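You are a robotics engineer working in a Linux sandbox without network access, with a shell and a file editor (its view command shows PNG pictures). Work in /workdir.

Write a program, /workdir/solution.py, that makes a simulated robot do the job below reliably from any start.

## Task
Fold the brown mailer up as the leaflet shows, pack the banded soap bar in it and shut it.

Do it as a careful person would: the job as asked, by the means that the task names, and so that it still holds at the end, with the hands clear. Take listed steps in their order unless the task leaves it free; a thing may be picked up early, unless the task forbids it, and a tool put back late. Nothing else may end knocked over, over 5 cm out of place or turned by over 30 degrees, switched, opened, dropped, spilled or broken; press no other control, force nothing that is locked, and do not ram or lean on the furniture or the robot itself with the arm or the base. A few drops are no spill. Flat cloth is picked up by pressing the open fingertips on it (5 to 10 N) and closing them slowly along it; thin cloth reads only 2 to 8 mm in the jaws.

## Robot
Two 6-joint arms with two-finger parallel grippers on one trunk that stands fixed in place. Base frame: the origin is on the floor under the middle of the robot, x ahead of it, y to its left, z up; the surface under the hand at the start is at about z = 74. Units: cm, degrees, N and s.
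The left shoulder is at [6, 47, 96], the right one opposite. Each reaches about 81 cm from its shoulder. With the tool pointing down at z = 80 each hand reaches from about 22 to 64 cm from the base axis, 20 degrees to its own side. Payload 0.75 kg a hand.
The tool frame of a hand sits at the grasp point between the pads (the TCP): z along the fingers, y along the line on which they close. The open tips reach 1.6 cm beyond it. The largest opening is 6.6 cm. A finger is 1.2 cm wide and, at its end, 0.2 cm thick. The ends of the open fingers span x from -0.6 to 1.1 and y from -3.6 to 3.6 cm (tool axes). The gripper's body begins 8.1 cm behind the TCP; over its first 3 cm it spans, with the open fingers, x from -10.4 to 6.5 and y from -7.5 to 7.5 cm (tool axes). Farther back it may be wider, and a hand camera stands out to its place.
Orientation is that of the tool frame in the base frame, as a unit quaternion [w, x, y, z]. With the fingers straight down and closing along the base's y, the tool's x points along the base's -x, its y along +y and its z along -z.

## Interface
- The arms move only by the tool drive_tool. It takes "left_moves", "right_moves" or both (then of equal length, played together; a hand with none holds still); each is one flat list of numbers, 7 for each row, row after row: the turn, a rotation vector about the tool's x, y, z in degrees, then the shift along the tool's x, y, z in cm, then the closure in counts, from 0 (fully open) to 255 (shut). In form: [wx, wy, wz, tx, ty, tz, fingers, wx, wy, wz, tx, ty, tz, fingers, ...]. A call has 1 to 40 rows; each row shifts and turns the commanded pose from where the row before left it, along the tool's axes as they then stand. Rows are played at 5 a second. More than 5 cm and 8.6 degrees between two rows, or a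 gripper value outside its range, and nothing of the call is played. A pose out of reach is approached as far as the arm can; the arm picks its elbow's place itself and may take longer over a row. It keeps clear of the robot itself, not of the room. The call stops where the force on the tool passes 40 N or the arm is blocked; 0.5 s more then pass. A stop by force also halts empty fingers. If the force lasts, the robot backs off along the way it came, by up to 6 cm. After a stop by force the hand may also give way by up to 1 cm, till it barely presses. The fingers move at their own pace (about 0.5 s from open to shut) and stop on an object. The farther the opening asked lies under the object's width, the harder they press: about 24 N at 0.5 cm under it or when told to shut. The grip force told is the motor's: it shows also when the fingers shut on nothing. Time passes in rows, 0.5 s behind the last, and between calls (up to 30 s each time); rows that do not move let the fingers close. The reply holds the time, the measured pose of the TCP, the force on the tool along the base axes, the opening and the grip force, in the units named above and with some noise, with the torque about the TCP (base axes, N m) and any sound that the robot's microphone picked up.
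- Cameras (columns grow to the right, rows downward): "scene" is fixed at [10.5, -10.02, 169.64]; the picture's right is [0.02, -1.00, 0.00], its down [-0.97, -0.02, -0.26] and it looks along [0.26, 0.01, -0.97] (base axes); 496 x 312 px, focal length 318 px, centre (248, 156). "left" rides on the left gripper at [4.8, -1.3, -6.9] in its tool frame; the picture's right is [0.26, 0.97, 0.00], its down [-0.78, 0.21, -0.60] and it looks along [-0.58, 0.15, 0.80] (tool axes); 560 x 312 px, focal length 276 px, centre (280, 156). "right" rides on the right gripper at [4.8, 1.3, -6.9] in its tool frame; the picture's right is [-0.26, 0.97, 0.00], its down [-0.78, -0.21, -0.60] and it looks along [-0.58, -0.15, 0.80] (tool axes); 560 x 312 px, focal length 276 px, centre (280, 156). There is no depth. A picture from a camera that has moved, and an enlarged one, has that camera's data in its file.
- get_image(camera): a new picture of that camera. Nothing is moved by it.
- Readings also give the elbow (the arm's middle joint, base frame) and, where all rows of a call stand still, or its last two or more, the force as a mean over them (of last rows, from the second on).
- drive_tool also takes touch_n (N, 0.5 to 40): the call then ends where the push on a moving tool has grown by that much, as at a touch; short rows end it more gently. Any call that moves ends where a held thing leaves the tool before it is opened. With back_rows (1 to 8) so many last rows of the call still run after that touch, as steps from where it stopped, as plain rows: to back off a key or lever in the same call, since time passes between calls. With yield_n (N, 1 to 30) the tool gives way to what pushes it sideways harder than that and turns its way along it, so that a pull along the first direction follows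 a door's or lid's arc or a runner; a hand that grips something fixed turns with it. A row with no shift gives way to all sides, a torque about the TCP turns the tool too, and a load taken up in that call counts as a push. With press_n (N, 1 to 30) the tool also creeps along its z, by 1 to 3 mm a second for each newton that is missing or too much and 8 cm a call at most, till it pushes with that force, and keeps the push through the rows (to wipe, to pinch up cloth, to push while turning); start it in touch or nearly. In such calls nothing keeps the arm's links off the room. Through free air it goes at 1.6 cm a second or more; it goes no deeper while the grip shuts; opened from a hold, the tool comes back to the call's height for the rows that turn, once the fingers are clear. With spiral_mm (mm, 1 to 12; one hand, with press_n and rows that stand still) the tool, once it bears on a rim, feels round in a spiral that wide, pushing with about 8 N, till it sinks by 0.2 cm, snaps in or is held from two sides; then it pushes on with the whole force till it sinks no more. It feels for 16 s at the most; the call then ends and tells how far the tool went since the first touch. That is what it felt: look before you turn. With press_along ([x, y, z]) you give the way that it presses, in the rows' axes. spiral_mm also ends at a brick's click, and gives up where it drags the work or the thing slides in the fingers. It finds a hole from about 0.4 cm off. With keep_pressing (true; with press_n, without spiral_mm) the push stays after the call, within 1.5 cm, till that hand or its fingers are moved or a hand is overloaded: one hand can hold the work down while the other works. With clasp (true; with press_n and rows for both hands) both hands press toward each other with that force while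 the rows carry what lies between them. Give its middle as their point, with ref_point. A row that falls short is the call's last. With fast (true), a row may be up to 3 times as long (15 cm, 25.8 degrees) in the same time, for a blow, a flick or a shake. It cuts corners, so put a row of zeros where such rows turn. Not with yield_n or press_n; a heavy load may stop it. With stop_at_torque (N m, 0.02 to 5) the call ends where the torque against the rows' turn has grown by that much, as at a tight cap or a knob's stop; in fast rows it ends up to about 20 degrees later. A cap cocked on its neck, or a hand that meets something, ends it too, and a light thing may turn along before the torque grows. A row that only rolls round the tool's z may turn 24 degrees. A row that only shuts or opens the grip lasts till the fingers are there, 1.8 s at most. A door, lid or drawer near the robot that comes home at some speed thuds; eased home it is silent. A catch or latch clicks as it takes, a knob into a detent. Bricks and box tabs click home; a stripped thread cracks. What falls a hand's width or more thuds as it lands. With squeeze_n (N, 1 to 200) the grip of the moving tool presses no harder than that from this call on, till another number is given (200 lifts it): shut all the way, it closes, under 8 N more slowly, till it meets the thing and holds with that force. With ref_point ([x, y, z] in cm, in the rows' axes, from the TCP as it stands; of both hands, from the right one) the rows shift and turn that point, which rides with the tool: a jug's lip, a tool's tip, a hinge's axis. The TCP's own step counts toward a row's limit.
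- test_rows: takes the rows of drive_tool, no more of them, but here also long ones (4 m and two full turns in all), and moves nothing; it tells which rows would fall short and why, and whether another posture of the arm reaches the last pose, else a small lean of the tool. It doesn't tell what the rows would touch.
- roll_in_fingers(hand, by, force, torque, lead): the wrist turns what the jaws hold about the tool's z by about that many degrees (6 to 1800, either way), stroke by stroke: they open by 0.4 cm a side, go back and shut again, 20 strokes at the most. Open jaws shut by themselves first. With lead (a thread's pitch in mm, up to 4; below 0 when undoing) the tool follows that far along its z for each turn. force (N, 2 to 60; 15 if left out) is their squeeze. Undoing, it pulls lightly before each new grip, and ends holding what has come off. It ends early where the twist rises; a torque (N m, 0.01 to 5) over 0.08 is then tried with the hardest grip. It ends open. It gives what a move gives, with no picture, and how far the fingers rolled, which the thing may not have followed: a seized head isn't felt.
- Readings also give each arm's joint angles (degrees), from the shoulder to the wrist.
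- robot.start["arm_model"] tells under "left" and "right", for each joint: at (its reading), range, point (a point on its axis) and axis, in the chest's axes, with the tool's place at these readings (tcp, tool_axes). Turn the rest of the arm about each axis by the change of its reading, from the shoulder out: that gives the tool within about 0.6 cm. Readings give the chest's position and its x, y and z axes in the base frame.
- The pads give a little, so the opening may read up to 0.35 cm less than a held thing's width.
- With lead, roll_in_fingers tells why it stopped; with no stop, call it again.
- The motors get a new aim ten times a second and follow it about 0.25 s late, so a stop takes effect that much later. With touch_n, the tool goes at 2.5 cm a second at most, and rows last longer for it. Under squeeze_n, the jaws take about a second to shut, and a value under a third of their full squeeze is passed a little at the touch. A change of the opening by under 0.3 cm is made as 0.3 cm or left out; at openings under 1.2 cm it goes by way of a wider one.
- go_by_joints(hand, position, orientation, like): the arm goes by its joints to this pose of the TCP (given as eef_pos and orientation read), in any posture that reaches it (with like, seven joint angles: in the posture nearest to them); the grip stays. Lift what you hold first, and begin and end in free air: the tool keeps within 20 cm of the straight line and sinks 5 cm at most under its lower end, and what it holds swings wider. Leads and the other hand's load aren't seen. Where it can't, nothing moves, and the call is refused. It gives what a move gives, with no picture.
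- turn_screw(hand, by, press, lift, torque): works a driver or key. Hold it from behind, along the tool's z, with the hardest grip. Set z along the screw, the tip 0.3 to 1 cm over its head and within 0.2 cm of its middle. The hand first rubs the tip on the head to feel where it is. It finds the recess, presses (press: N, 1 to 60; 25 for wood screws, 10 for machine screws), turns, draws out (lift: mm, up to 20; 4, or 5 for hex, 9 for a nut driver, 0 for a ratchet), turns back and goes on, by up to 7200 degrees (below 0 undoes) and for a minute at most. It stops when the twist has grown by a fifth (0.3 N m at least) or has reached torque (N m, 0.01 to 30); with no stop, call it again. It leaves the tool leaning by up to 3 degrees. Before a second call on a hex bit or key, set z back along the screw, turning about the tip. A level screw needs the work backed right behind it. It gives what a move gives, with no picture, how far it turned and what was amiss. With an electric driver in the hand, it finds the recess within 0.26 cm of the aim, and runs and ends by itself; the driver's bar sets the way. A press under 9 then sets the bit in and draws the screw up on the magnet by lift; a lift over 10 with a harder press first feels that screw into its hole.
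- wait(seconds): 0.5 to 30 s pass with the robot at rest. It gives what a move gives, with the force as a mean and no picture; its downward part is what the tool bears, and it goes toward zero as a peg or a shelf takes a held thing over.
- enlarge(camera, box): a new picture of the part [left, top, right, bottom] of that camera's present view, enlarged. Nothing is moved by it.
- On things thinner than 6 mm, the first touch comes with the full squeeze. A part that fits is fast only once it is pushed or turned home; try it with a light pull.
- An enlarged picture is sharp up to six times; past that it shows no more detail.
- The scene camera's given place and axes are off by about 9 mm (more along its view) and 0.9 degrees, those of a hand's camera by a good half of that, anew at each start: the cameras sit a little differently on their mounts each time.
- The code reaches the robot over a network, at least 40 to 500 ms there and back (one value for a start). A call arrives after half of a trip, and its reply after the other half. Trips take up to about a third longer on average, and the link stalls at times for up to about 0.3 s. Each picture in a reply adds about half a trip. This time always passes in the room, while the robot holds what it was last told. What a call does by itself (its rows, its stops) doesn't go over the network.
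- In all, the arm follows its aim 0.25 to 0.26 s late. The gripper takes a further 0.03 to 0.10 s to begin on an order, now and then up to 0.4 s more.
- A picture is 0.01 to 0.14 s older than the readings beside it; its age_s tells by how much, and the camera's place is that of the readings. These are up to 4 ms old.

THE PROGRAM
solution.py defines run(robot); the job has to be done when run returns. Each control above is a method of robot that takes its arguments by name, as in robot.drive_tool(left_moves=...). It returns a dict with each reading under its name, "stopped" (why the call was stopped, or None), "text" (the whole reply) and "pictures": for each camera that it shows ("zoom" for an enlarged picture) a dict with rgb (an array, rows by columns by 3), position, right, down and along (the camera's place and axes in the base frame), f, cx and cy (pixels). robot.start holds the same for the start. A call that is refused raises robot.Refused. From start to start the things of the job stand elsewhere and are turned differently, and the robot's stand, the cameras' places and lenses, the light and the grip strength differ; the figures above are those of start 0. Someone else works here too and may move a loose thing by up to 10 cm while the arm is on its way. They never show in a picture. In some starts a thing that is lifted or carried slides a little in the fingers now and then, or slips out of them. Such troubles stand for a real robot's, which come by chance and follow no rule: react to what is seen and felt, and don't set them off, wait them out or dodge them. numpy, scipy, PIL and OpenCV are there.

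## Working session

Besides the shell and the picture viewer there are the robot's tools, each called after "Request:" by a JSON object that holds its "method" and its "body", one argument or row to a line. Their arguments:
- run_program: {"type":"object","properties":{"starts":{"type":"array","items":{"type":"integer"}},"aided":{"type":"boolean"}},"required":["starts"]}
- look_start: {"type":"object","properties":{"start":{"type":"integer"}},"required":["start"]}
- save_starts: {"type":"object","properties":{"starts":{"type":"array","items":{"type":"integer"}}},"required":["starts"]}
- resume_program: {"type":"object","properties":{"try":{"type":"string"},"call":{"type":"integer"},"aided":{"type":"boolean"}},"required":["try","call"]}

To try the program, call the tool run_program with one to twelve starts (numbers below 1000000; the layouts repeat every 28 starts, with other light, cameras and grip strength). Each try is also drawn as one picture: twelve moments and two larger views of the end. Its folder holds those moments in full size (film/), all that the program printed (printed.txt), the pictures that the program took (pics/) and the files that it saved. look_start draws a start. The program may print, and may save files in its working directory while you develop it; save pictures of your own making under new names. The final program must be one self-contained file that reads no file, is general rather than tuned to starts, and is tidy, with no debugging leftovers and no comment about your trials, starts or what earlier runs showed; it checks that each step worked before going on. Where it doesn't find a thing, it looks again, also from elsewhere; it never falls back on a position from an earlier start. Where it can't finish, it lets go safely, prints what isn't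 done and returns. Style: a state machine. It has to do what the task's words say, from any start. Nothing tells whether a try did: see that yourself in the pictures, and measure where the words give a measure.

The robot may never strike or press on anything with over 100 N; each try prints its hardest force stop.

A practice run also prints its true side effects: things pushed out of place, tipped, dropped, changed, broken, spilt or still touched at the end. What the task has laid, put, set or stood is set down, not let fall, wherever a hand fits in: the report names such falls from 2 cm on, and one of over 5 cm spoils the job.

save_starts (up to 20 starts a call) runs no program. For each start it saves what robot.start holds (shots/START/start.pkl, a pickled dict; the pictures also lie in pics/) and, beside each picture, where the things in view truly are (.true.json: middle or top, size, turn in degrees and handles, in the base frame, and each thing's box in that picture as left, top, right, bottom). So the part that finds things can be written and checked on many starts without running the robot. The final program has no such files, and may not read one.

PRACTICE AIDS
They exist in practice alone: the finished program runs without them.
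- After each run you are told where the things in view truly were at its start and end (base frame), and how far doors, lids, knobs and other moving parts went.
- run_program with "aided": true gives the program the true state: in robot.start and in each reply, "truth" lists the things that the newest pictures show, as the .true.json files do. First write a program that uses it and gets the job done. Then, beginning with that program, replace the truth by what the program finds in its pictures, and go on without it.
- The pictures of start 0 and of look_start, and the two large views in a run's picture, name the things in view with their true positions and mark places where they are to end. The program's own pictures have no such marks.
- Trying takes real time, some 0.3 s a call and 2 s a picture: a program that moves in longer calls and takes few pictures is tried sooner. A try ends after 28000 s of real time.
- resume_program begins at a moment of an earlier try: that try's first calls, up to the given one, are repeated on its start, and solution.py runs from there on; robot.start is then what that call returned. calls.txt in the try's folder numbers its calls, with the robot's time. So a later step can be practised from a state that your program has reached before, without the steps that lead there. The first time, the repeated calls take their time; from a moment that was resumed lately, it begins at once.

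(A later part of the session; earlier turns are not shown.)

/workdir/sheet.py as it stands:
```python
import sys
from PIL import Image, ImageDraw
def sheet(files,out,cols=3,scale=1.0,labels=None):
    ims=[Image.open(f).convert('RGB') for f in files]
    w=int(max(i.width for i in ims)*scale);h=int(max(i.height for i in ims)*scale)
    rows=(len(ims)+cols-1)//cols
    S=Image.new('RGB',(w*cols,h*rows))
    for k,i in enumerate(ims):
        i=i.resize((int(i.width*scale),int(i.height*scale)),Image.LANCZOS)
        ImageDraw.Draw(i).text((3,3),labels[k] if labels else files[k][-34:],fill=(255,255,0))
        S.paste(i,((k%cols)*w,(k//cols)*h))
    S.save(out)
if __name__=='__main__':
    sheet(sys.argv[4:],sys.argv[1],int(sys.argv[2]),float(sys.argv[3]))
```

View /tmp/s.png

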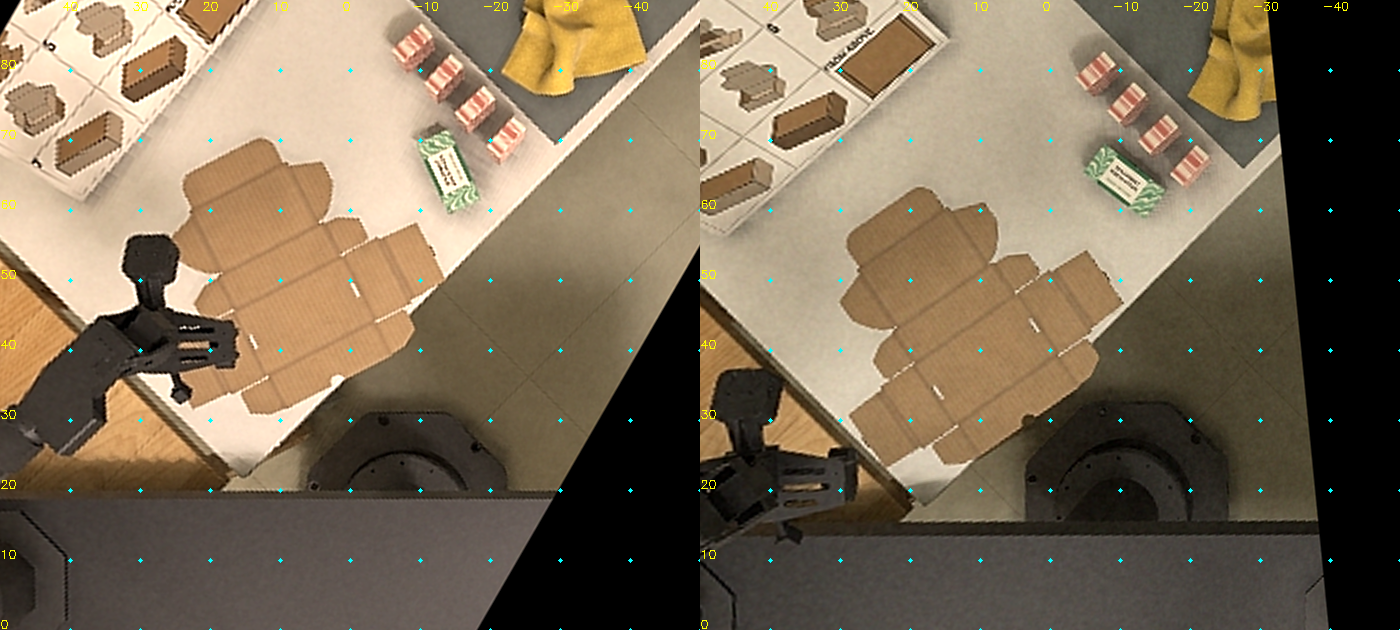

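```bash
cd /workdir; cat mock.py dev/coll.py
```

```text
#!/usr/bin/env python3
"""mock.py stages [first stage to report] [dx dy dyaw]: reach and clearances without the simulator"""
import sys,pickle,inspect
exec(''.join(open(f'/workdir/dev/{f}.py').read() for f in('core','box','see','task','coll')))
np.set_printoptions(precision=0,suppress=True,linewidth=200)
which=eval(sys.argv[1]); off=vec(*([float(v) for v in sys.argv[2:5]] or [0,0,0]))
STRICT=bool(__import__('os').environ.get('STRICT'))
ROOMONLY=__import__('os').environ.get('ROOMONLY'); SKIP=__import__('os').environ.get('SKIP','soap').split(','); ONLY=__import__('os').environ.get('ONLY')
class Rob:
    wait=lambda s,**k:None
    start=pickle.load(open('/workdir/shots/5/start.pkl','rb'))
SO=Soap(vec(*eval(__import__('os').environ.get('SOAP','46,-27')),74),eval(__import__('os').environ.get('SYAW','14')),SOAP,0); soap_in_place=lambda *a:True; find_soap=lambda v:SO; soap_inside=lambda *a:False; Eyes.hand_view=lambda *a:None
frames=[]; loud=[False]; touched=[]
class Mock(Job):
    def look(s,*a,**k): s.park()
    def confirm(s): pass
    def carry_soap(s,soap,way,**o): s.hands.move({'right':way},**o)
    def shut_on_card(s,name,aim): s.hands.move({name:aim},free=False)
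    def sight_soap(s):
        s.hands.travel({'right':s.eyes.stance('right',(8,45,0),SO.centre+2*UP,27)}); return SO
    def snap(s,*a,**k): s.note(a[0] if a else "")
    def say(s,*a): pass
    def note(s,tag,*a,**k):
        if loud[0]:
            im=draw_state(s.hands,s.box,{h:s.hands[h].q for h in HANDS},{h:s.hands[h].gap for h in HANDS}); cv2.putText(im,tag,(5,15),0,.5,(0,0,0)); frames.append(im)
    def on(s,panel,folds,*a,**k):
        r=Job.on(s,panel,folds,*a,**k); r.folds=folds; touched.clear(); touched.append(panel); return r
job=Mock(Rob()); H=job.hands; job.box=Mailer(*eval(__import__('os').environ.get('BOX','32.4,-4.2,5')))
move0=Hands.move
def follow_(rows,last,free,dwell,**o):
    worst={}; q5=[]; n=len(next(iter(rows.values())))
    for i in range(n):
        for h,tr in rows.items(): a=H[h]; a.q=a.goal=tr[i][0]; a.gap=max(FULL_GAP*(1-tr[i][3]/255),0.6*(o.get('dwell',0)==5 or dwell==5)); q5.append(a.q)
        if loud[0] and (i%2==0 or i==n-1) and (not tagged[0] or i==n-1):
            for k,v in clearances(H,job.box,{h:H[h].q for h in HANDS},{h:H[h].gap for h in HANDS},list(rows),getattr(job,'extra',{})).items(): worst[k]=min(worst.get(k,9),v)
    for h in rows: H[h].aim=last[h]
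    H.clicks+=1
    acc[0]+=n; acc[1]+=q5
    for k,v in worst.items(): acc[2][k]=min(acc[2].get(k,9),v)
H._follow=follow_; H.reply={'text':''}; tagged=[False]; acc=[0,[],{}]
def report(names,STRICT=STRICT):
    q=np.array(acc[1]); bad={k:v for k,v in acc[2].items() if not('finger' in k and (k.split('/')[1] in touched or v==0 or v<1e-3) and '/r.' not in k and not STRICT) and v<(0.25 if 'finger' in k and '/r.' not in k and STRICT!=2 else 1.2) and not any(w in k for w in SKIP) and (not ROOMONLY or k.split('/')[1] in ROOM or '/r.' in k)}
    warn=' '.join(f'q{j+1}={q[:,j].min():.0f}..{q[:,j].max():.0f}' for j,(lo,hi) in {1:(-50,64),2:(38,160),3:(-160,160),4:(14,120),5:(-165,165)}.items() if q[:,j].min()<lo or q[:,j].max()>hi)
    if loud[0] and (bad or warn) and (not ONLY or STRICT==2):
        st=[f for f in inspect.stack()[2:] if f.function not in('<module>',)]
        print(' ','<'.join(f'{f.function}:{f.lineno-L0}' for f in st[:2]),''.join(n[0] for n in names),warn,' '.join(f'{k}={v:.1f}' for k,v in sorted(bad.items(),key=lambda t:t[1])[:7]))
    acc[1]=[]; acc[2]={}
L0=sum(open(f'/workdir/dev/{f}.py').read().count('\n') for f in('core','box','see'))
def move(ways,**o):
    ways={h:[w] if isinstance(w,Aim) else list(w) for h,w in ways.items()}; keep=dict(job.box.folds)
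    for i in range(max(map(len,ways.values()))):
        leg={h:w[min(i,len(w)-1)] for h,w in ways.items()}; tagged[0]=False
        for a in leg.values():
            if getattr(a,'folds',None): job.box.folds.update(a.folds); tagged[0]=True
        move0(H,leg,**o)
    tagged[0]=False; report(ways)
def travel(ways): Hands.travel(H,ways); report(ways,2)
H.move=move; H.travel=travel
job.extra={'soap':_box((25,52),(-38,-20.5),(74,77))}
job.park(); SH=float(__import__('os').environ.get('SH',0)); job.eyes.edge=EDGE+SH
for k in('wood','guests'): ROOM[k][:,1]+=SH
job.extra['soap'][:,1]+=min(SH,0); job.box.centre[1]+=SH; SO.centre[1]+=SH*.8
for i,st in enumerate(list(STATES.values())[1:],1):
    loud[0]=i in which
    if i>max(which): break
    if loud[0]: print(i,st.task)
    try:
        if i==1: job.bring_to(job.site(st.place))
        pl=job.site(TURNED if st.place is None else st.place)
        job.box=Mailer(*(pl+off*loud[0]),job.box.folds); keep=dict(job.box.folds)
        st.act(job)
        job.box.folds.update({k:v for k,v in {**{3:dict(front=76),4:dict(lid=4),5:dict(front=68,back=80),6:dict(front=68,back=83),7:dict(front=74),8:dict(lid=4),10:dict(lid=4),11:dict(lid=-43)},**eval(__import__('os').environ.get('FOLDS','{}'))}.get(i,{}).items()})
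        job.park(LOW if i==18 else WATCH)

    except Trouble as e:
        import traceback; print('TROUBLE',i,e,[f'{f.name}:{f.lineno-L0}' for f in traceback.extract_tb(e.__traceback__) if f.lineno>L0]); break
print('rows',acc[0])

# ---- clearance checks (development)
from scipy.spatial import ConvexHull
import itertools
def _box(x,y,z): return np.array(list(itertools.product(x,y,z)),float)
def hand_parts(name,gap):
    g=gap/2; P={}
    for s in (1,-1):
        P[f'finger{s:+d}']=np.vstack([_box((-.15,1.05),(s*g,s*(g+.2)),(1.6,)),_box((-3.7,2.5),(s*(g+.4),s*(g+2.9)),(-5.3,)),_box((-3,1.5),(s*(g+.4),s*(g+2.6)),(-7.8,))])
    P['rail']=_box((-3,2.5),(-7.5,7.5),(-7.8,-10.6)); P['motor']=_box((-4.4,3.2),(-3.5,3.5),(-9,-21))
    P['dummy']=_box((-11,-4),(-2.4,2.4),(-8.3,-13.3)); c=-1.3*SIDE[name]; P['cam']=_box((2.5,6.5),(c-1.4,c+1.4),(-6.5,-9.7))
    return P
from scipy.optimize import nnls
def hull_dist(A,B):
    D=(A[:,None]-B[None]).reshape(-1,3); lam,_=nnls(np.vstack([D.T,np.full(len(D),1e3)]),np.array([0,0,0,1e3]))
    return float(np.linalg.norm(lam@D/lam.sum()))
def arm_world(arm,q,gap):
    p,R=arm.pose(q); W={k:v@R.T+p for k,v in hand_parts(arm.name,gap).items()}
    _,_,ax,pt=arm.chain(q+arm.offsets); wr=p-20*R[:,2]; el=pt[2]+arm.shift
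    u=unit(wr-el); a=ax[2]; b=cross(u,a); W['forearm']=np.array([c+i*2.8*a+j*2.8*b for c in (el,wr+2*u) for i in(1,-1) for j in (1,-1)])
    return W
ROOM={'beam':_box((-10,17),(-70,70),(76,83.3)),'table':_box((19,80),(-80,23),(70,74)),'leaflet':np.array([(x,y,z) for y in(-20,18) for x,z in((62,74),(72,99),(82,74))],float),
      'wood':_box((18,62),(24,80),(70,75.1)),'guests':_box((25.5,46),(-40,-34.3),(74,79.4))}
def box_world(m):
    return {k:np.array([m.point(x,y,z,k) for x,y in PANELS[k][3] for z in (0,CARD)]) for k in PANELS}
def clearances(H,m,qs,gaps,moving,extra={}):
    W={h:arm_world(H[h],qs[h],gaps[h]) for h in HANDS}; B=box_world(m) if m else {}; out={}
    def test(key,A,C):
        if (A.min(0)-C.max(0)).max()>2.5 or (C.min(0)-A.max(0)).max()>2.5: return
        out[key]=min(out.get(key,9),hull_dist(A,C))
    for h in moving:
        for k,A in W[h].items():
            for n,C in {**ROOM,**extra}.items():
                if n=='table':
                    if not k.startswith('finger'): out[f'{h[0]}.{k}/table']=A[:,2].min()-TABLE
                else: test(f'{h[0]}.{k}/{n}',A,C)
            for n,C in B.items():
                if C[:,2].max()>TABLE+0.5: test(f'{h[0]}.{k}/{n}',A,C)
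    for k,A in W['left'].items():
        for n,C in W['right'].items(): test(f'l.{k}/r.{n}',A,C)
    return out
def draw_state(H,m,qs,gaps,extra={},size=420):
    objs=[(v,(150,150,150)) for k,v in ROOM.items() if k!='table']+[(v,(60,200,60)) for v in extra.values()]+[(v,(60,120,190)) for v in box_world(m).values()]
    for h,c in (('left',(200,60,40)),('right',(40,40,200))): objs+=[(v,c) for v in arm_world(H[h],qs[h],gaps[h]).values()]
    ims=[]; c0=m.centre+[3,0,10]; sc=size/64
    for u,v in (((0,-1,0),(-1,0,0)),((0,-1,0),(0,0,-1)),((1,0,0),(0,0,-1))):
        im=np.full((size,size,3),255,np.uint8); Mx=np.array([u,v],float).T
        if v[2]: cv2.line(im,(0,int(size/2+10*sc)),(size,int(size/2+10*sc)),(0,0,0),1)
        for A,c in objs: cv2.polylines(im,[cv2.convexHull(((A-c0)@Mx*sc+size/2).astype(np.int32))],True,c,1,cv2.LINE_AA)
        ims.append(im if not v[2] else im[int(size*.2):int(size*.7)])
    return np.hstack([ims[0],np.vstack(ims[1:])[:size]])
```

```bash
cd /workdir; sed -n '/def lift_front/,/def sweep_front/p' runs/097_start1/solution.py; grep -n "!!" runs/102_start7/out.txt | head -3 | cut -c1-260; awk '$2>155 && $2<176' runs/102_start7/calls.txt | cut -c1-120; python3 sheet.py /tmp/s.png 3 1.0 runs/102_start7/v_003* runs/102_start11/v_003* runs/102_start12/v_003* runs/102_start14/v_003* runs/102_start14/v_006* runs/102_start14/v_009*
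```

```text
    def lift_front(self):
        self.hold_behind_front(1.8, -2.2)
        for top in (20, 40, 46) if self.box.folds["front"] < 6 else (46,):
            self.pry_front(top)
        self.box.folds["front"] = 35
        self.withdraw(*HANDS)

    def fold_front(self):
        self.hold_behind_front(3.4, -1.0)
        self.sweep_front(min(self.box.folds["front"] - 2, 60))
        self.withdraw(*HANDS)

    def hold_right_flap(self):
        self.hold_floor("right", -2, -13.9, self.held("right", 35, 90, 0))

    def raise_back(self):
        """Tip the blank by its front wall, slip a finger under the lid and lift the back wall with it."""
        box, hands = self.box, self.hands

        def fork(angle, load=0.0):
            folds = {"back": min(angle, 140), "lid": min(angle / 3, 10) * load + max(angle - 140, 0)}
            R = rz(np.interp(angle, (12, 27, 100), (19, 10, -20))) @ self.held("left", 54, 90, np.interp(angle, (12, 27), (28, 18)))
            edge = np.interp(angle, (50, 90), (1, 0))
            return self.on("tuck", folds, (22.8, 5 + 2.3 * edge, 0), R, OPEN, at=finger_tip(1) + vec(0.7 * (1 - edge), 0, -2.5 * edge),
                           push=load * 1.6 * box.frame("lid", folds)[0][:, 2])
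        flat, begin = box.folds["back"] < 10, max(box.folds["back"] - 4, 8.2)
        under = fork(begin)
        hands.travel({"left": under.but(box.way(0, 4.5, 5))})
        hands.move({"left": under.but(box.way(0, 4.5, 0))})
        hands.settle("left")
        if flat:
            lower = self.tip_up("right", self.pinch_front("right", 5.5, 16), ((4.6, -20.4), (24.5, -7.0)), 10)
            hands.move({"left": under}, step=1.5)
            hands.move({"right": lower}, step=0.8, free=False)
            self.let_go("right")
            self.hold_floor("right", -1.0, 1.0, box.axes(lean(5, 12), (0, -1, 0)))
            self.together("left", [fork(a, 1) for a in np.linspace(10, 62, 6)], step=1.5)
            self.together("left", [fork(a) for a in np.linspace(55, 26, 4)], step=2.5)
            self.withdraw("right", back=7)
            self.note("half", "left")  #DEV
        self.hold_right_flap()
        if not flat:
            hands.move({"left": under}, step=1.5)
        self.together("left", [fork(a, 1) for a in np.linspace(32 if flat else begin + 6, 80, 5)], step=1.5)
        self.together("left", [fork(a, 1) for a in np.linspace(90, 143, 6)], step=1.5)
        self.robot.wait(seconds=3)
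        self.note("143", "left")  #DEV
        self.together("left", [fork(a) for a in np.linspace(135, 70, 6)], step=2.5)
        box.folds.update(back=77, lid=4)
        self.withdraw(*HANDS)

    def crease_back(self):
        """Lay the back wall over and press it down, so that it stays upright."""
        box, hands = self.box, self.hands
        self.hold_right_flap()

        def aim(angle, x, force=0.0, bend=2.0):
            R = self.held("left", np.interp(angle, (95, 136), (42, 16)), np.interp(angle, (95, 136), (99, 110)), 0)
            return self.poke("back" if x < 10.65 else "lid", {"back": angle, "lid": bend}, (x, 1.5), R, force)
        behind = aim(min(box.folds["back"] - 14, 62), 21.5)
        hands.travel({"left": [behind.but(box.way(0, 14, 5)), behind.but(4 * UP)]})
        hands.move({"left": behind})
        over = [aim(a, 21.5, 1.5, 6) for a in np.linspace(80, 136, 6)]
        self.together("left", over + [aim(138, 17, 2, 6), aim(139, 13, 3, 4), aim(140, 9.5, 5)], step=1.5)
        press = aim(151, 9.5, 12)
        self.together("left", [press.but(push=press.push * (0.6, 0.6, 1.1))], step=0.5)
        self.robot.wait(seconds=10)
        self.note("pressed", "left")  #DEV
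        way = [aim(140, 9.5), aim(136, 13), aim(132, 17), aim(128, 21.5)] + [aim(a, 21.5) for a in np.linspace(115, 75, 4)]
        self.together("left", way, step=2.5)
        hands.move({"left": way[-1].but(box.way(1, 0, 6))})
        box.folds.update({"back": 88, "left back ear": -20, "right back ear": -20})
        self.withdraw("right")

    # -- ears and side walls

    def fold_ear(self, name, panel):
        table = np.array(EAR_HANDS[panel], float)
        spot = (7.4 if "back" in panel else -7.4, 12.1 * SIDE[name])

        def aim(angle, force=0.0):
            R = self.held(name, *(np.interp(angle, table[:, 0], table[:, i]) for i in (1, 2, 3)))
            return self.poke(panel, {panel: angle}, spot, R, force)
        begin = min(self.box.folds[panel], 0)
        self.approach({name: aim(begin - 19)}, near=0.0)
        self.together(name, [aim(a, 1.8) for a in np.linspace(begin, 142, 12)], step=0.8)
        self.robot.wait(seconds=3)
        self.note(panel, name)  #DEV
        self.together(name, [aim(a) for a in np.linspace(128, 60, 5)], step=1.5)
        self.box.folds[panel] = 82
        self.withdraw(name)

    def fold_ears(self, name):
        box, other = self.box, OTHER[name]
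        x, y, *stance = EAR_HOLDS[other]
        self.hold_floor(other, x, y, self.held(other, *stance))
        back, front = f"{name} back ear", f"{name} front ear"
        if box.folds[back] < EAR_IN:
            self.fold_ear(name, back)
        if box.folds[front] < EAR_IN:
            self.hands.travel({name: Aim(box.point(-3, 20 * SIDE[name], 14), self.held(name, *EAR_HANDS[front][0][1:]))})
            self.fold_ear(name, front)
        self.withdraw(other)

    def right_back_wall(self, name):
        """Push the lid from behind till it is upright: short of that the ear stands too high, past it the wing is in the way."""
        box, hands, s = self.box, self.hands, SIDE[name]
        R = self.held(name, 45, 100, 0)

        def aim(angle, force=0.0):
            return self.poke("lid", {"back": angle, "lid": 2}, (19.5, 5 * s), R, force)
        hands.travel({name: aim(60).but(box.way(0, 11 * s, 2))})
        hands.move({name: aim(60)})
        self.together(name, [aim(78, 1), aim(90, 1)], step=1.2)
        self.together(name, [aim(75)], step=1.2)
        hands.move({name: aim(72).but(box.way(0, 11 * s, 2))})
        self.note("left it", name)  #DEV
        box.folds["back"] = 87

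    def hold_front(self, name):
        """Keep the front wall upright and the mailer down; gives the aim of the pinch."""
        pinch = self.pinch_front(name, 3.0 * SIDE[name], 26, -1)
        self.hands.move({name: pinch.but(push=(0, 0, -14))}, free=False)
        return pinch

    def raise_side(self, name):
        """Tip the mailer, slip a finger under the side flap and lift the outer wall."""
        box, hands, other, s = self.box, self.hands, OTHER[name], SIDE[name]

        def fork(angle, load=0.0):
            bend = min(angle / 4, 12) * load
            folds, R = side_folds(name, angle, bend, bend), self.held(name, np.interp(angle, (20, 90), (55, 42)), 95, 0)
            finger, edge = int(np.sign(R[:, 1] @ box.way(0, s, 0))), np.interp(angle, (25, 50), (1, 0))
            return self.on(f"{name} inner", folds, (-1, s * (18.4 + 2 * edge), 0), R, OPEN, at=finger_tip(finger) - 2.5 * edge * UP,
                           push=load * 1.8 * box.frame(f"{name} inner", folds)[0][:, 2])
        pinch, under = self.pinch_front(other, -3.0 * s, 26, -1), fork(25)
        hands.travel({name: under.but(box.way(0, 3.5 * s, 6))})
        hands.move({name: under.but(box.way(0, 3.5 * s, 0))})
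        hands.settle(name)
        pivot = 8.97 if box.folds[f"{other} outer"] > 45 else 20.4
        rise = 6.6 - box.point(0, 20.4 * s, 0, f"{name} inner")[2] + TABLE
        lower = self.tip_up(other, pinch, ((-4.6 * s, -pivot * s), (4.6 * s, -pivot * s)), np.degrees(max(rise, 0) / (20.4 + pivot)))
        hands.move({name: under}, step=1.5)
        self.note("under", name, other)  #DEV
        hands.move({other: lower + [pinch.but(push=(0, 0, -20))]}, step=0.8, free=False)
        self.together(name, [fork(a, 1) for a in np.linspace(25, 93, 7)], step=1.2)
        self.robot.wait(seconds=2)
        self.note("raised", name)  #DEV
        self.together(name, [fork(a) for a in np.linspace(85, 42, 4)], step=2.5)
        box.folds.update(side_folds(name, 50, 5, 3))
        self.withdraw(name, back=5, up=0)
        self.let_go(other, back=8)

    def roll_side(self, name):
        """Push the inner wall over the ears with one finger, till the open jaws stand astride the whole wall."""
        box, hands, s = self.box, self.hands, SIDE[name]

        def axes(tilt):
            early = np.interp(tilt, (12, 18), (0, 1))
            R = box.axes(lean(8 - 7 * early, -s * tilt), (1, 0.2 * s * early, 0))
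            return R, int(np.sign(R[:, 1] @ box.way(0, s, 0)))

        def inner(angle, curl, tilt, force, y=19.2):
            (R, finger), x = axes(tilt), np.interp(curl, (80, 135), (-3.0, -1.1))    # at first the camera has to pass in front of the lid
            return self.poke(f"{name} inner", side_folds(name, angle, curl / 2, curl / 2), (x, y * s), R, force, FULL_GAP, -finger)

        def outer(angle, x, y, tilt, gap):
            R, finger = axes(tilt)
            return self.poke(f"{name} outer", {f"{name} outer": angle}, (x, y * s), R, 2, gap, finger)
        raised, curled = min(box.folds[f"{name} outer"], 65), box.folds[f"{name} top"] + box.folds[f"{name} inner"]
        if curled < 75:
            y = np.interp(curled, (35, 60), (19.2, 17.6))
            way = [inner(raised, curled, 20, 1, y), inner((raised + 88) / 2, curled + 5, 20, 1.5, y), inner(88, curled + 15, 18, 2, y)]
            later = (96, 35, 14), (95, 55, 10), (92, 80, 6), (91, 100, 3), (90, 120, 0), (90, 140, 0)
            way += [inner(angle, curl, tilt, 3) for angle, curl, tilt in later if curl > curled + 15]
        else:                                                                        # it was rolled before, and has sprung open
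            way = [outer(angle, -3.0, 13.9, 22, FULL_GAP) for angle in np.linspace(raised, 91, 4)]
            way += [outer(91, -3.0, 13.9, 22, 4.4), outer(91, -2.0, 13.0, 0, 4.2), outer(90, -1.1, 11.4, 0, 3.0)]
        behind = way[0].but(box.way(0, 3.0 * s, 0) + 0.5 * UP, push=(0, 0, 0))
        hands.travel({name: behind.but(box.way(0, 2 * s, 6))})
        hands.move({name: behind})
        self.together(name, way, step=0.8)
        self.note("rolled", name)  #DEV

    def latch_side(self, name):
        """Squeeze the wall flat, lifting the tab over the floor, then draw the tab down till it clicks into its slot."""
        box, hands, arm = self.box, self.hands, self.hands[name]
        squeeze = Aim(box.point(-1.1, 8.5 * SIDE[name], 2.6), box.axes(lean(8, 0), (1, 0, 0)), SHUT)
        hands.clicks = 0
        for _ in range(4):
            hands.move({name: squeeze.but(-0.4 * UP, grip=closure(2.0))}, step=0.4, free=False, squeeze_n=200)
            hands.move({name: squeeze}, free=False, dwell=5)
            self.note("squeezed", name)  #DEV
            if arm.gap < 0.55:
                raise Trouble(f"the {name} wall is not between the fingers")
            if arm.gap > 1.1:
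                hands.move({name: squeeze.but(0.3 * UP, push=5 * UP)}, step=0.3, free=False, dwell=3)
                hands.move({name: squeeze}, step=0.3, free=False)
                self.note("lifted", name)  #DEV
            hands.move({name: squeeze}, free=False, dwell=3, squeeze_n=11)
            for depth in (0.8, 1.4):
                if arm.gap < 1.3 and not hands.clicks:
                    hands.move({name: squeeze.but(-depth * UP, push=-12 * depth * UP)}, step=0.3, free=False, dwell=2)
            hands.move({name: Aim(arm.where(TIP), squeeze.R, SHUT)}, free=False, squeeze_n=200)
            self.note("latched", name)  #DEV
            if hands.clicks:
                box.folds.update(locked_folds(name))
                return
        raise Trouble(f"the {name} tab did not click")

    def fold_side(self, name):
        box, other = self.box, OTHER[name]
        self.hold_front(other)
        if not box.locked(f"{other} outer"):
            self.right_back_wall(name)
        self.roll_side(name)
        self.latch_side(name)
        self.let_go(other, back=8)
        if name == "left":
            self.slide(name, self.site(TURNED))
        self.let_go(name, gap=4.0, back=8)

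    # -- packing

    def open_lid(self):
        """Push the lid back, so that it stays out of the way."""
        box, hands, peak = self.box, self.hands, -80

        def aim(angle, force=0.0):
            R = self.held("right", np.interp(-angle, (0, 60), (55, 45)), 5, 0)
            return self.poke("lid", {"lid": angle}, (19.6, -3.5), R, force, face=-1)
        pinch = self.pinch_front("left", 3.0, 26, -1)
        if (np.abs(box.place - self.site(PACKING)) > (0.5, 0.5, 2.0)).any():
            self.slide("left", self.site(PACKING))
            box, pinch = self.box, hands["left"].aim
        hands.move({"left": pinch.but(push=(0, 0, -14))}, free=False)
        before = aim(20)
        hands.travel({"right": before.but(-8 * before.R[:, 2])})
        hands.move({"right": before})
        self.together("right", [aim(a, 1.5) for a in np.linspace(0, peak, 7)], step=1.2)
        self.robot.wait(seconds=3)
        self.note("opened", "right")  #DEV
        self.together("right", [aim(a) for a in np.linspace(peak + 10, -15, 4)], step=2.5)
        box.folds["lid"] = spring_back(peak)
        self.withdraw("right")
        self.let_go("left", back=8)

    def sight_soap(self):
        """Find the soap bar from afar, then look at it closely from above."""
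        hands, eyes = self.hands, self.eyes
        soap = find_soap([eyes.scene_view(vec(38, -18, TABLE), 26)]) or find_soap(self.views[:1])
        places = [soap.centre] if soap else []
        for target in places + [vec(x, y, TABLE) for x, y in ((32, -27), (46, -27), (46, -15), (28, -15))]:
            for _ in range(3):
                hands.travel({"right": eyes.stance("right", (8, 45, 0), target + 2 * UP, 27)})
                soap = find_soap([eyes.hand_view("right")])
                self.say("   soap", soap, self.soap())  #DEV
                if not soap:
                    break
                if soap.miss < 0.25 and np.linalg.norm(soap.centre - target) < 3:
                    return soap
                target = soap.centre
        raise Trouble("the soap bar is not in sight")

    def take_soap(self, soap):
        hands = self.hands
        take = Aim(soap.centre + 1.1 * UP, rz(soap.yaw) @ DOWN, closure(soap.size[1] + 1.1))
        hands.travel({"right": take.but(11 * UP)})
        hands.move({"right": take.but((soap.size[2] + 0.2) * UP)}, step=1.5)
        hands.settle("right")
        if not soap_in_place(soap, self.eyes.hand_view("right")):
            raise Trouble("the soap bar has been moved")
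        hands.move({"right": take}, step=0.8)
        self.taken = take.but(grip=SHUT)
        hands.move({"right": self.taken}, free=False, dwell=6, squeeze_n=14)
        self.carry_soap(soap, [self.taken.but(1.5 * UP)], step=0.8)

    def carry_soap(self, soap, way, **options):
        self.hands.move({"right": way}, **options)
        self.say("   gap", self.hands["right"].gap)  #DEV
< truncated lines 281-351 >
...e front wall and keeps the lid shut."""
        self.take_flap("left", "left wing")
        self.take_flap("right", "tuck")
        self.twist("right", "tuck", 120)
        self.let_go("right")
        self.let_go("left")

    def turn_wings(self):
        for name in HANDS:
            self.take_flap(name, f"{name} wing")
        for name in HANDS:
            if self.box.folds[f"{name} wing"] < WING_TURNED:
                self.twist(name, f"{name} wing", 100)
        for name in HANDS:
            self.let_go(name)

    def fold_wing(self, name):
        other = OTHER[name]
        self.take_flap(other, f"{other} wing")
        self.crimp(name)
        self.let_go(other, back=7)

    def hold_left_wall(self):
        """Hold the tray down with both fingers laid across its left wall; lightly, or their tips would sink into it."""
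        R = self.held("left", 71, 90, 90)
        self.hold("left", Aim(self.box.point(-1.0, 8.45, 5.85), R, closure(5.2), at=TIP - (0.6 * np.sign(R[2, 0]), 0, 0)), 10)

    def leave_left_wall(self):
        aim = self.hands["left"].aim.but(push=(0, 0, 0))
        self.hands.move({"left": [aim, aim.but(0.5 * UP), aim.but(self.box.way(0, 6, 3))]}, step=1.5)

    def lower_lid(self):
        """Push the lid over from behind, so that it comes to rest leaning forward."""
        box, hands = self.box, self.hands

        def aim(lid, force=0.0):
            R = self.held("right", np.interp(lid, (-40, 50), (55, 40)), np.interp(lid, (-40, 50), (108, 100)), 0)
            return self.poke("lid", {"lid": lid}, (18.8, -3.0), R, force)
        self.hold_left_wall()
        begin = box.folds["lid"]
        hands.travel({"right": aim(begin - 14).but(box.way(0, -8, 1))})
        hands.move({"right": aim(begin - 14)}, step=1.5)
        hands.move({"right": [aim(a, 1.2) for a in np.linspace(begin, 60, 9)]}, step=1.2, free=False)
        self.robot.wait(seconds=2)
        self.note("lowered", "right", "left")  #DEV
        hands.move({"right": [aim(a) for a in (45, 30, 12)]}, step=1.5, free=False)
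        box.folds["lid"] = 24
        hands.move({"right": aim(12).but(6 * UP)})
        self.leave_left_wall()

    def astride(self, lid, tuck=None, front=3.2, force=0.0, drive=0.0, tilt=0.0):
        """Aim of the right hand with one fingertip on the lid and the other on the tuck flap, or open if `tuck` is None."""
        box, folds = self.box, {"lid": lid, "tuck": tuck or 180 - lid}
        rear, sideways = box.point(17.9, 1.5, 0, "lid", folds), box.way(0, 1, 0)
        across = rear - box.point(20.6 + front, 1.5, 0, "tuck", folds) if tuck else FULL_GAP * box.way(cos(tilt), 0, sin(tilt))
        gap, R = np.linalg.norm(across), tool_axes(cos(20) * cross(sideways, unit(across)) + sin(20) * sideways, -sideways)
        return Aim(rear, R, closure(gap), at=finger_tip(int(np.sign(R[:, 1] @ across)), gap) - (0.5, 0, 0),
                   push=force * box.frame("lid", folds)[0][:, 2] + box.way(drive, 0, 0))

    def shut_lid(self):
        """Pinch the tuck flap in while the lid comes down, till it is behind the front wall; then press the lid home."""
        box, hands = self.box, self.hands
        self.hold_left_wall()
        lid, tuck = min(box.folds["lid"] + 5, 42), box.folds["tuck"]
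        self.approach({"right": self.astride(lid, tuck)}, back=3.0)
        hands.move({"right": [self.astride(lid, tuck), self.astride(42, tuck + 6, force=2)]}, step=0.5, free=False)
        way = np.linspace((44, tuck + 14, 1.0), (54, 113, 3.4), 5)
        hands.move({"right": [self.astride(a, t, force=2, drive=drive) for a, t, drive in way]}, step=0.5, free=False, dwell=2)
        self.note("tucked", "right")  #DEV
        way = (58, 3.2), (63, 3.0), (68, 2.5), (72, 2.0)
        hands.move({"right": [self.astride(a, 113, front, force=2, drive=3) for a, front in way]}, step=0.5, free=False)
        hands.move({"right": self.astride(74, force=3)}, step=0.5, free=False)
        self.note("74", "right", "left")  #DEV
        hands.move({"right": [self.astride(80, force=4), self.astride(90, force=5, tilt=-5), self.astride(90, force=9, tilt=-5)]}, step=0.5, free=False)
        self.leave_left_wall()
        hands.move({"right": self.astride(90, force=16, tilt=-5)}, free=False)
        self.robot.wait(seconds=3)
        self.note("pressed", "right")  #DEV
        box.folds.update(lid=91, tuck=88)
        self.withdraw("right")
        self.robot.wait(seconds=5)


# ---------------------------------------------------------------- the state machine

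State = namedtuple("State", "task place act parts done")
TRIES = 4


def folded(**ranges):
    """Test that these panels' folds lie within their ranges."""
    return lambda job: all(low <= job.box.folds[panel.replace("_", " ")] <= high for panel, (low, high) in ranges.items())


def ears_state(side):
    ears = [f"{side} front ear", f"{side} back ear"]
    return State(f"fold the {side} ears in", FOLDING, lambda job: job.fold_ears(side), ["front", "back", *ears],
                 folded(**dict.fromkeys(ears, (EAR_IN, 130))))


def side_states(side, place):
    def raised(job):
        outer, top, inner = (job.box.folds[panel] for panel in side_folds(side, *LOCKED))
        return outer + 0.3 * (top + inner) > 30
    return [State(f"raise the {side} wall", place, lambda job: job.raise_side(side), [side, "front"], raised),
            State(f"roll the {side} wall in", place, lambda job: job.fold_side(side), [side, "front", "back"],
                  lambda job: job.box.locked(f"{side} outer"))]


def wing_state(side):
    return State(f"fold the {side} wing", PACKING, lambda job: job.fold_wing(side), ["lid", f"{side} wing"],
                 folded(**{f"{side} wing": (82, 120)}))


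STATES = [
    State("find the flat mailer", None, Job.survey, [], lambda job: True),
    State("lift the front wall", FOLDING, Job.lift_front, ["front"], folded(front=(17, 110))),
    State("fold the front wall up", FOLDING, Job.fold_front, ["front"], folded(front=(62, 110))),
    State("raise the back wall", FOLDING, Job.raise_back, ["front", "back", "lid"], folded(back=(60, 110))),
    State("crease the back wall", FOLDING, Job.crease_back, ["back", "lid", "left back ear", "right back ear"], folded(back=(78, 110))),
    ears_state("left"),
    ears_state("right"),
    *side_states("left", FOLDING),
    *side_states("right", TURNED),
    State("open the lid wide", None, Job.open_lid, ["lid"], folded(lid=(-60, -33))),
    State("pack the soap bar", PACKING, Job.pack_soap, ["lid"], lambda job: soap_inside(job.box, job.views)),
    State("fold the tuck flap", PACKING, Job.fold_tuck, ["lid", "tuck"], folded(tuck=(52, 90))),
    State("turn the wings in", PACKING, Job.turn_wings, ["lid", "left wing", "right wing"],
          folded(left_wing=(WING_TURNED, 120), right_wing=(WING_TURNED, 120))),
    wing_state("right"),
    wing_state("left"),
    State("bring the lid forward", PACKING, Job.lower_lid, ["lid"], folded(lid=(10, 45))),
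    State("shut the lid", PACKING, Job.shut_lid, ["lid", "tuck"], folded(lid=(85, 120))),
]


def attempt(job, state):
    """One go at a state: put the mailer in place, act, look; tells whether the state's work is seen done."""
    try:
        if state.place is not None:
            job.bring_to(job.site(state.place))
        state.act(job)
        job.look(*state.parts)
    except (Trouble, job.robot.Refused) as trouble:
        print(f"{state.task}: {trouble}")
        job.say("TROUBLE", state.task, trouble)  #DEV
        job.note("trouble", force=True)  #DEV
        job.back_off()
        if not job.box:
            return False
        job.look(*state.parts)
    return state.done(job)


def run(robot):
    job, index, tries = Job(robot), 0, 0
    try:
        while index < len(STATES) and tries < TRIES:
            index, tries = (index + 1, 0) if attempt(job, STATES[index]) else (index, tries + 1)
    except (Lost, Trouble, robot.Refused) as trouble:
        print(trouble)
        with suppress(Trouble, robot.Refused):
            job.back_off()
    if index < len(STATES):
        print("not done:", ", ".join(state.task for state in STATES[index:]))
    else:
        print("the soap bar is packed and the mailer is shut")

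# ---------------------------------------------------------------- development aids
import pickle, time, base64, zlib, traceback
from PIL import Image
np.set_printoptions(precision=2,suppress=True,linewidth=200,legacy='1.25')
NAMES={'front wall':'front','back wall':'back','lid':'lid','tuck flap':'tuck'}
for _s in HANDS: NAMES.update({f'{_s} outer wall':f'{_s} outer',f'{_s} wall top':f'{_s} top',f'{_s} inner wall':f'{_s} inner',f'{_s} lid wing':f'{_s} wing',f'{_s} front ear':f'{_s} front ear',f'{_s} back ear':f'{_s} back ear'})
def short(k): return k if ' ' not in k else k[0].upper()+''.join(w[0] for w in k.split()[1:])
OUT=open('out.txt','w')
_take0=Hands.take
def _take(h,reply):
    _take0(h,reply); x={k:v for k,v in reply.items() if (not k.startswith(('left','right','chest','text','truth','pictures','clock','stops so')) and v) or 'reach' in k}
    if x: print('   !!',reply['clock'],str(x)[:230],file=OUT,flush=True)
Hands.take=_take
def fl(f):
    lock={s:abs(f.get(f'{s} outer',90)-90)<3 and 76<f.get(f'{s} top',81)<90 and abs(f.get(f'{s} inner',99)-97)<8 for s in HANDS}
    return ' '.join(f'{short(k)}={v:.0f}' for k,v in sorted(f.items()) if abs(v)>2.5 and not(k.split()[0] in HANDS and 'wing' not in k and lock[k.split()[0]] and f.get(k.split()[0]+' top',0)>70))
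_init=View.__init__
def _keep(v,*a): _init(v,*a); v.raw=a
View.__init__=_keep
class Spy:
    def __init__(s,robot): s.r=robot; s.start=robot.start; s.Refused=robot.Refused; s.truth=[]
    def __getattr__(s,k):
        def call(**a):
            r=getattr(s.r,k)(**a); s.truth+=r.get('truth',[]); return r
        return call
class Dev(Job):
    """the job with the truth logged beside it"""
    def __init__(s,robot,state=None):
        robot=Spy(robot); s.n=0; s.things={}; s.frame0=None
        if state:
            s.robot=robot; d=pickle.loads(zlib.decompress(base64.b64decode(state)))
            s.hands=Hands.__new__(Hands); s.hands.robot=robot; s.hands.arms={}; s.hands.clicks=0
            for h,v in d['arms'].items():
                a=Arm.__new__(Arm); a.__dict__.update(v); a.aim=Aim(**v['aim']); s.hands.arms[h]=a
            s.box=Mailer(0,0,0); s.box.__dict__.update(d['box']); s.__dict__.update(d['job']); s.views=[]
            e=s.eyes=Eyes.__new__(Eyes); e.__dict__.update(d['eyes'][0]); e.robot=robot; e.hands=s.hands; e.scene=View.__new__(View); e.scene.__dict__.update(d['eyes'][1]); e.scene.card=np.zeros((312,496))
            return
        Job.__init__(s,robot); robot.truth+=robot.start.get('truth',[])
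    def say(s,*a): print(*a,file=OUT,flush=True)
    def save(s,tag):
        arms={h:{**a.__dict__,'aim':{k:getattr(a.aim,k) for k in('point','R','grip','at','push')}} for h,a in s.hands.arms.items()}
        job={k:v for k,v in s.__dict__.items() if k not in('robot','hands','box','eyes','views')}
        eyes=({k:v for k,v in s.eyes.__dict__.items() if k not in('robot','hands','scene')},{k:getattr(s.eyes.scene,k) for k in('pose','f','middle')})
        s.hands.take(s.robot.wait(seconds=0.5))
        if s.box: open(f'state_{tag}.txt','w').write(f"{s.hands.reply['clock']} "+base64.b64encode(zlib.compress(pickle.dumps(dict(eyes=eyes,arms=arms,box=s.box.__dict__,job=job)))).decode())
    def mine(s,xy,yaw):
        true,est=s.frame0; d=est[2]-true[2]; return vec(*(est[:2]+rz(d)[:2,:2]@(vec(*xy[:2])-true[:2])),yaw+d)
    def fresh(s,last=48):
        T={t['name']:t for t in s.robot.truth[-last:]}; s.things.update({t['name']:t for t in s.robot.truth}); s.robot.truth=[]
        folds={NAMES[k[13:]]:t['now'] for k,t in T.items() if k[13:] in NAMES}; m=T.get('brown mailer'); pl=None
        if m and s.frame0: pl=s.mine(m['centre'],m['yaw']+90); pl[2]=(pl[2]+90)%180-90
        return pl,folds,m and m['tilt']
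    def anchor(s):
        s.fresh(); t=s.things.get('brown mailer')
        if t: true=vec(*t['centre'][:2],(t['yaw']+180)%180-90); s.frame0=(true,s.box.place); s.say('   frame off',s.box.place-true)
    def soap(s):
        s.fresh(); t=s.things.get('banded soap bar')
        return t and s.frame0 and (s.mine(t['centre'],t['yaw']),t['centre'][2],t['tilt'])
    def seen(s,box,fit,parts):
        s.n+=1; pl,folds,tilt=s.fresh()
        pickle.dump(dict(views=[v.raw for v in s.views],expected=(s.box.place,dict(s.box.folds)),parts=parts,seen=(box.place,box.folds),true=(pl,folds)),open(f'look_{s.n:03d}.pkl','wb'))
        err={k:v-folds[k] for k,v in box.folds.items() if k in folds and abs(v-folds[k])>5}
        s.say(f'[{s.n}] look {s.hands.reply["clock"]:.0f}s',box.place.round(1),f'fit {fit:.2f}',fl(box.folds),'| off',None if pl is None else (box.place-pl).round(1),f'TILT {tilt}' if tilt else '',' '.join(f'{short(k)}{v:+.0f}' for k,v in err.items()))
    def note(s,tag,*names,force=False):
        if not s.box: return
        txt=' '.join(f'{n[0]} miss {s.hands[n].miss().round(1)} F {np.round(s.hands[n].force).astype(int)} gap {s.hands[n].gap}' for n in names)
        if QUIET and not force: return s.say('  .',tag,txt)
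        s.n+=1; v=s.eyes.scene_view(s.box.point(3,0,4),15); Image.fromarray(v.raw[0]['rgb']).save(f'v_{s.n:03d}_{tag}.png'); pl,folds,tilt=s.fresh(16)
        s.say(f'  .{s.n}',tag,txt,'|',None if pl is None else (pl-s.box.place).round(1),f'TILT {tilt}' if tilt else '',fl(folds))
def run(robot):
    index,blob=STATE[min(STATE,key=lambda t:abs(t-robot.start['clock']))] if STATE else (FIRST,None)
    job,tries,last=Dev(robot,blob),0,LAST if LAST>=0 else index-LAST-1
    if STATE and index in(12,): job.look('lid')
    try:
        while index<=last and tries<MAXTRIES:
            job.say('==',index,STATES[index].task,f'(try {tries})' if tries else '')
            index,tries=(index+1,0) if attempt(job,STATES[index]) else (index,tries+1)
            job.save(f'{index}'+'abcd'[:tries])
    except (Lost,Trouble,robot.Refused) as trouble:
        job.say('END',repr(trouble),traceback.format_exc()[-600:])
    job.say('RESULT',index,f'{job.hands.reply["clock"]:.0f}s')
FIRST,LAST=0,18
STATE=None
QUIET=False
MAXTRIES=TRIES
12:   !! 170.7 {'right hand out of reach, approached as far as the arm can': 'row 1 (row 1: the arm would meet the other arm; short by 0.6 cm and 1.0 degrees)'}
15:   !! 175.0 {'left hand out of reach, approached as far as the arm can': 'row 5 (row 5: the arm would meet the other arm; short by 0.7 cm and 0.0 degrees)'}
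21:   !! 257.5 {'right hand out of reach, approached as far as the arm can': 'row 1 (row 1: the arm would meet the other arm; short by 0.6 cm and 1.0 degrees)'}
77 155.2 s get_image
78 155.8 s get_image
79 156.3 s enlarge
80 159.2 s drive_tool
81 161.8 s drive_tool
82 164.1 s drive_tool
83 165.6 s drive_tool
84 169.6 s drive_tool
85 170.7 s drive_tool
86 171.0 s enlarge
87 173.2 s drive_tool
88 175.0 s drive_tool
```

View /tmp/s.png

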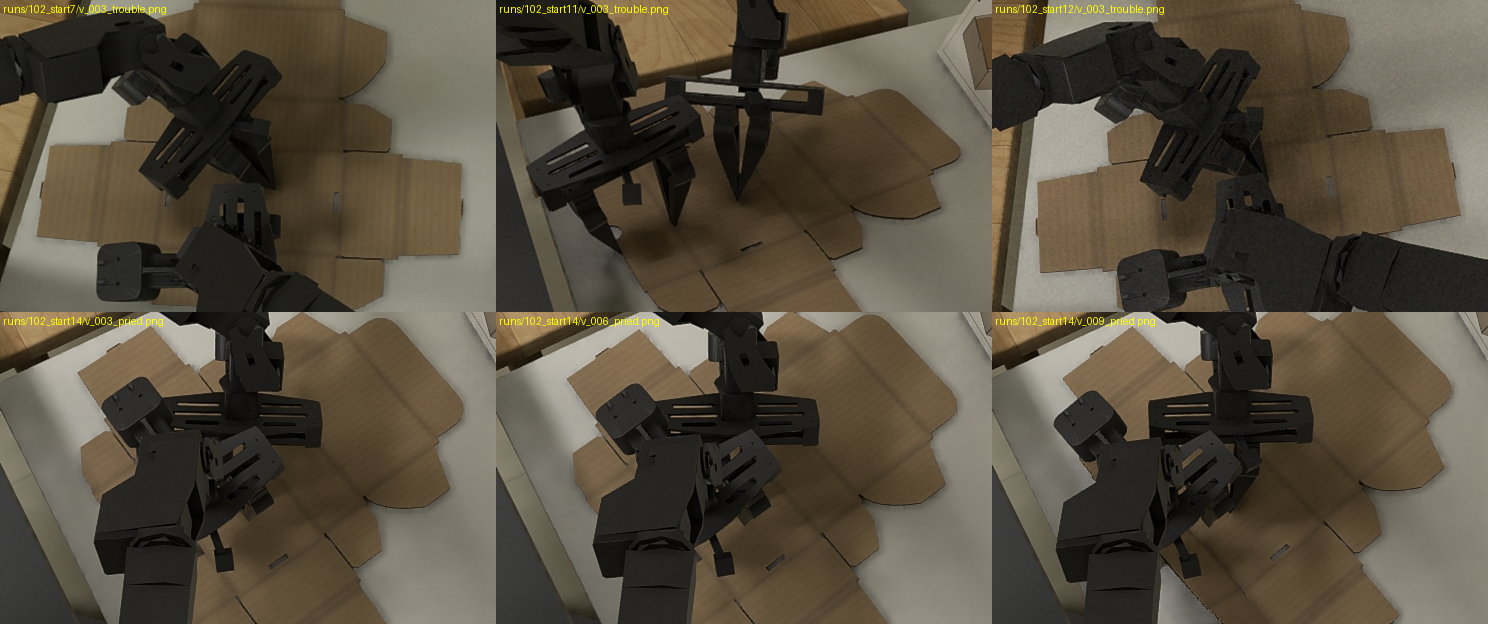

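```bash
cd /workdir; awk '/def pry_front/{f=1} /def sweep_front/{f=0} f' runs/097_start1/solution.py | head -24; grep -h "would meet" runs/0[89]*/out.txt | cut -c1-150 | head
```

```text
    def pry_front(self, top):
        """Seat a pad on the table against the front wall's edge, and lift the edge by friction."""
        box, hands = self.box, self.hands
        R, finger = self.pad(0, -1)

        def aim(angle, off=0.0, force=0.0, up=0.0):
            axes = box.frame("front", {"front": angle})[0]
            return self.on("front", {"front": angle}, (-10.6 - off, -2.3, 0), R, closure(5.0), at=finger_tip(finger, 5.0),
                           push=force * axes[:, 0] + up * axes[:, 2])
        if np.linalg.norm(hands["right"].where() - aim(0).point) > 6:
            self.approach({"right": aim(0, 0.5)})
        else:
            hands.move({"right": aim(0, 0.5).but(0.8 * UP)}, step=1.0)
            hands.settle("right")
        seat = [aim(0, 0.5), aim(0, 0.5, 0, -7), aim(0, 0, 0, -7), aim(0, 0, 4, -7), aim(0, 0, 8, -7), aim(0, 0, 8, -16), aim(0, 0, 12, -16)]
        self.together("right", seat, step=0.4)
        self.together("right", [aim(0, 0, 12)] + [aim(a, 0, np.interp(a, (25, 42), (12, 7)), 4.5) for a in np.linspace(2, top, 6)], step=0.6)
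        self.note("pried", "right")  #DEV
        self.together("right", [aim(top, 0, 4), aim(top), aim(top, 1.5)])

   !! 236.5 {'right hand out of reach, approached as far as the arm can': 'row 13 (row 13: the arm would meet the other arm; short by 0.4 cm and 0.0 d
```

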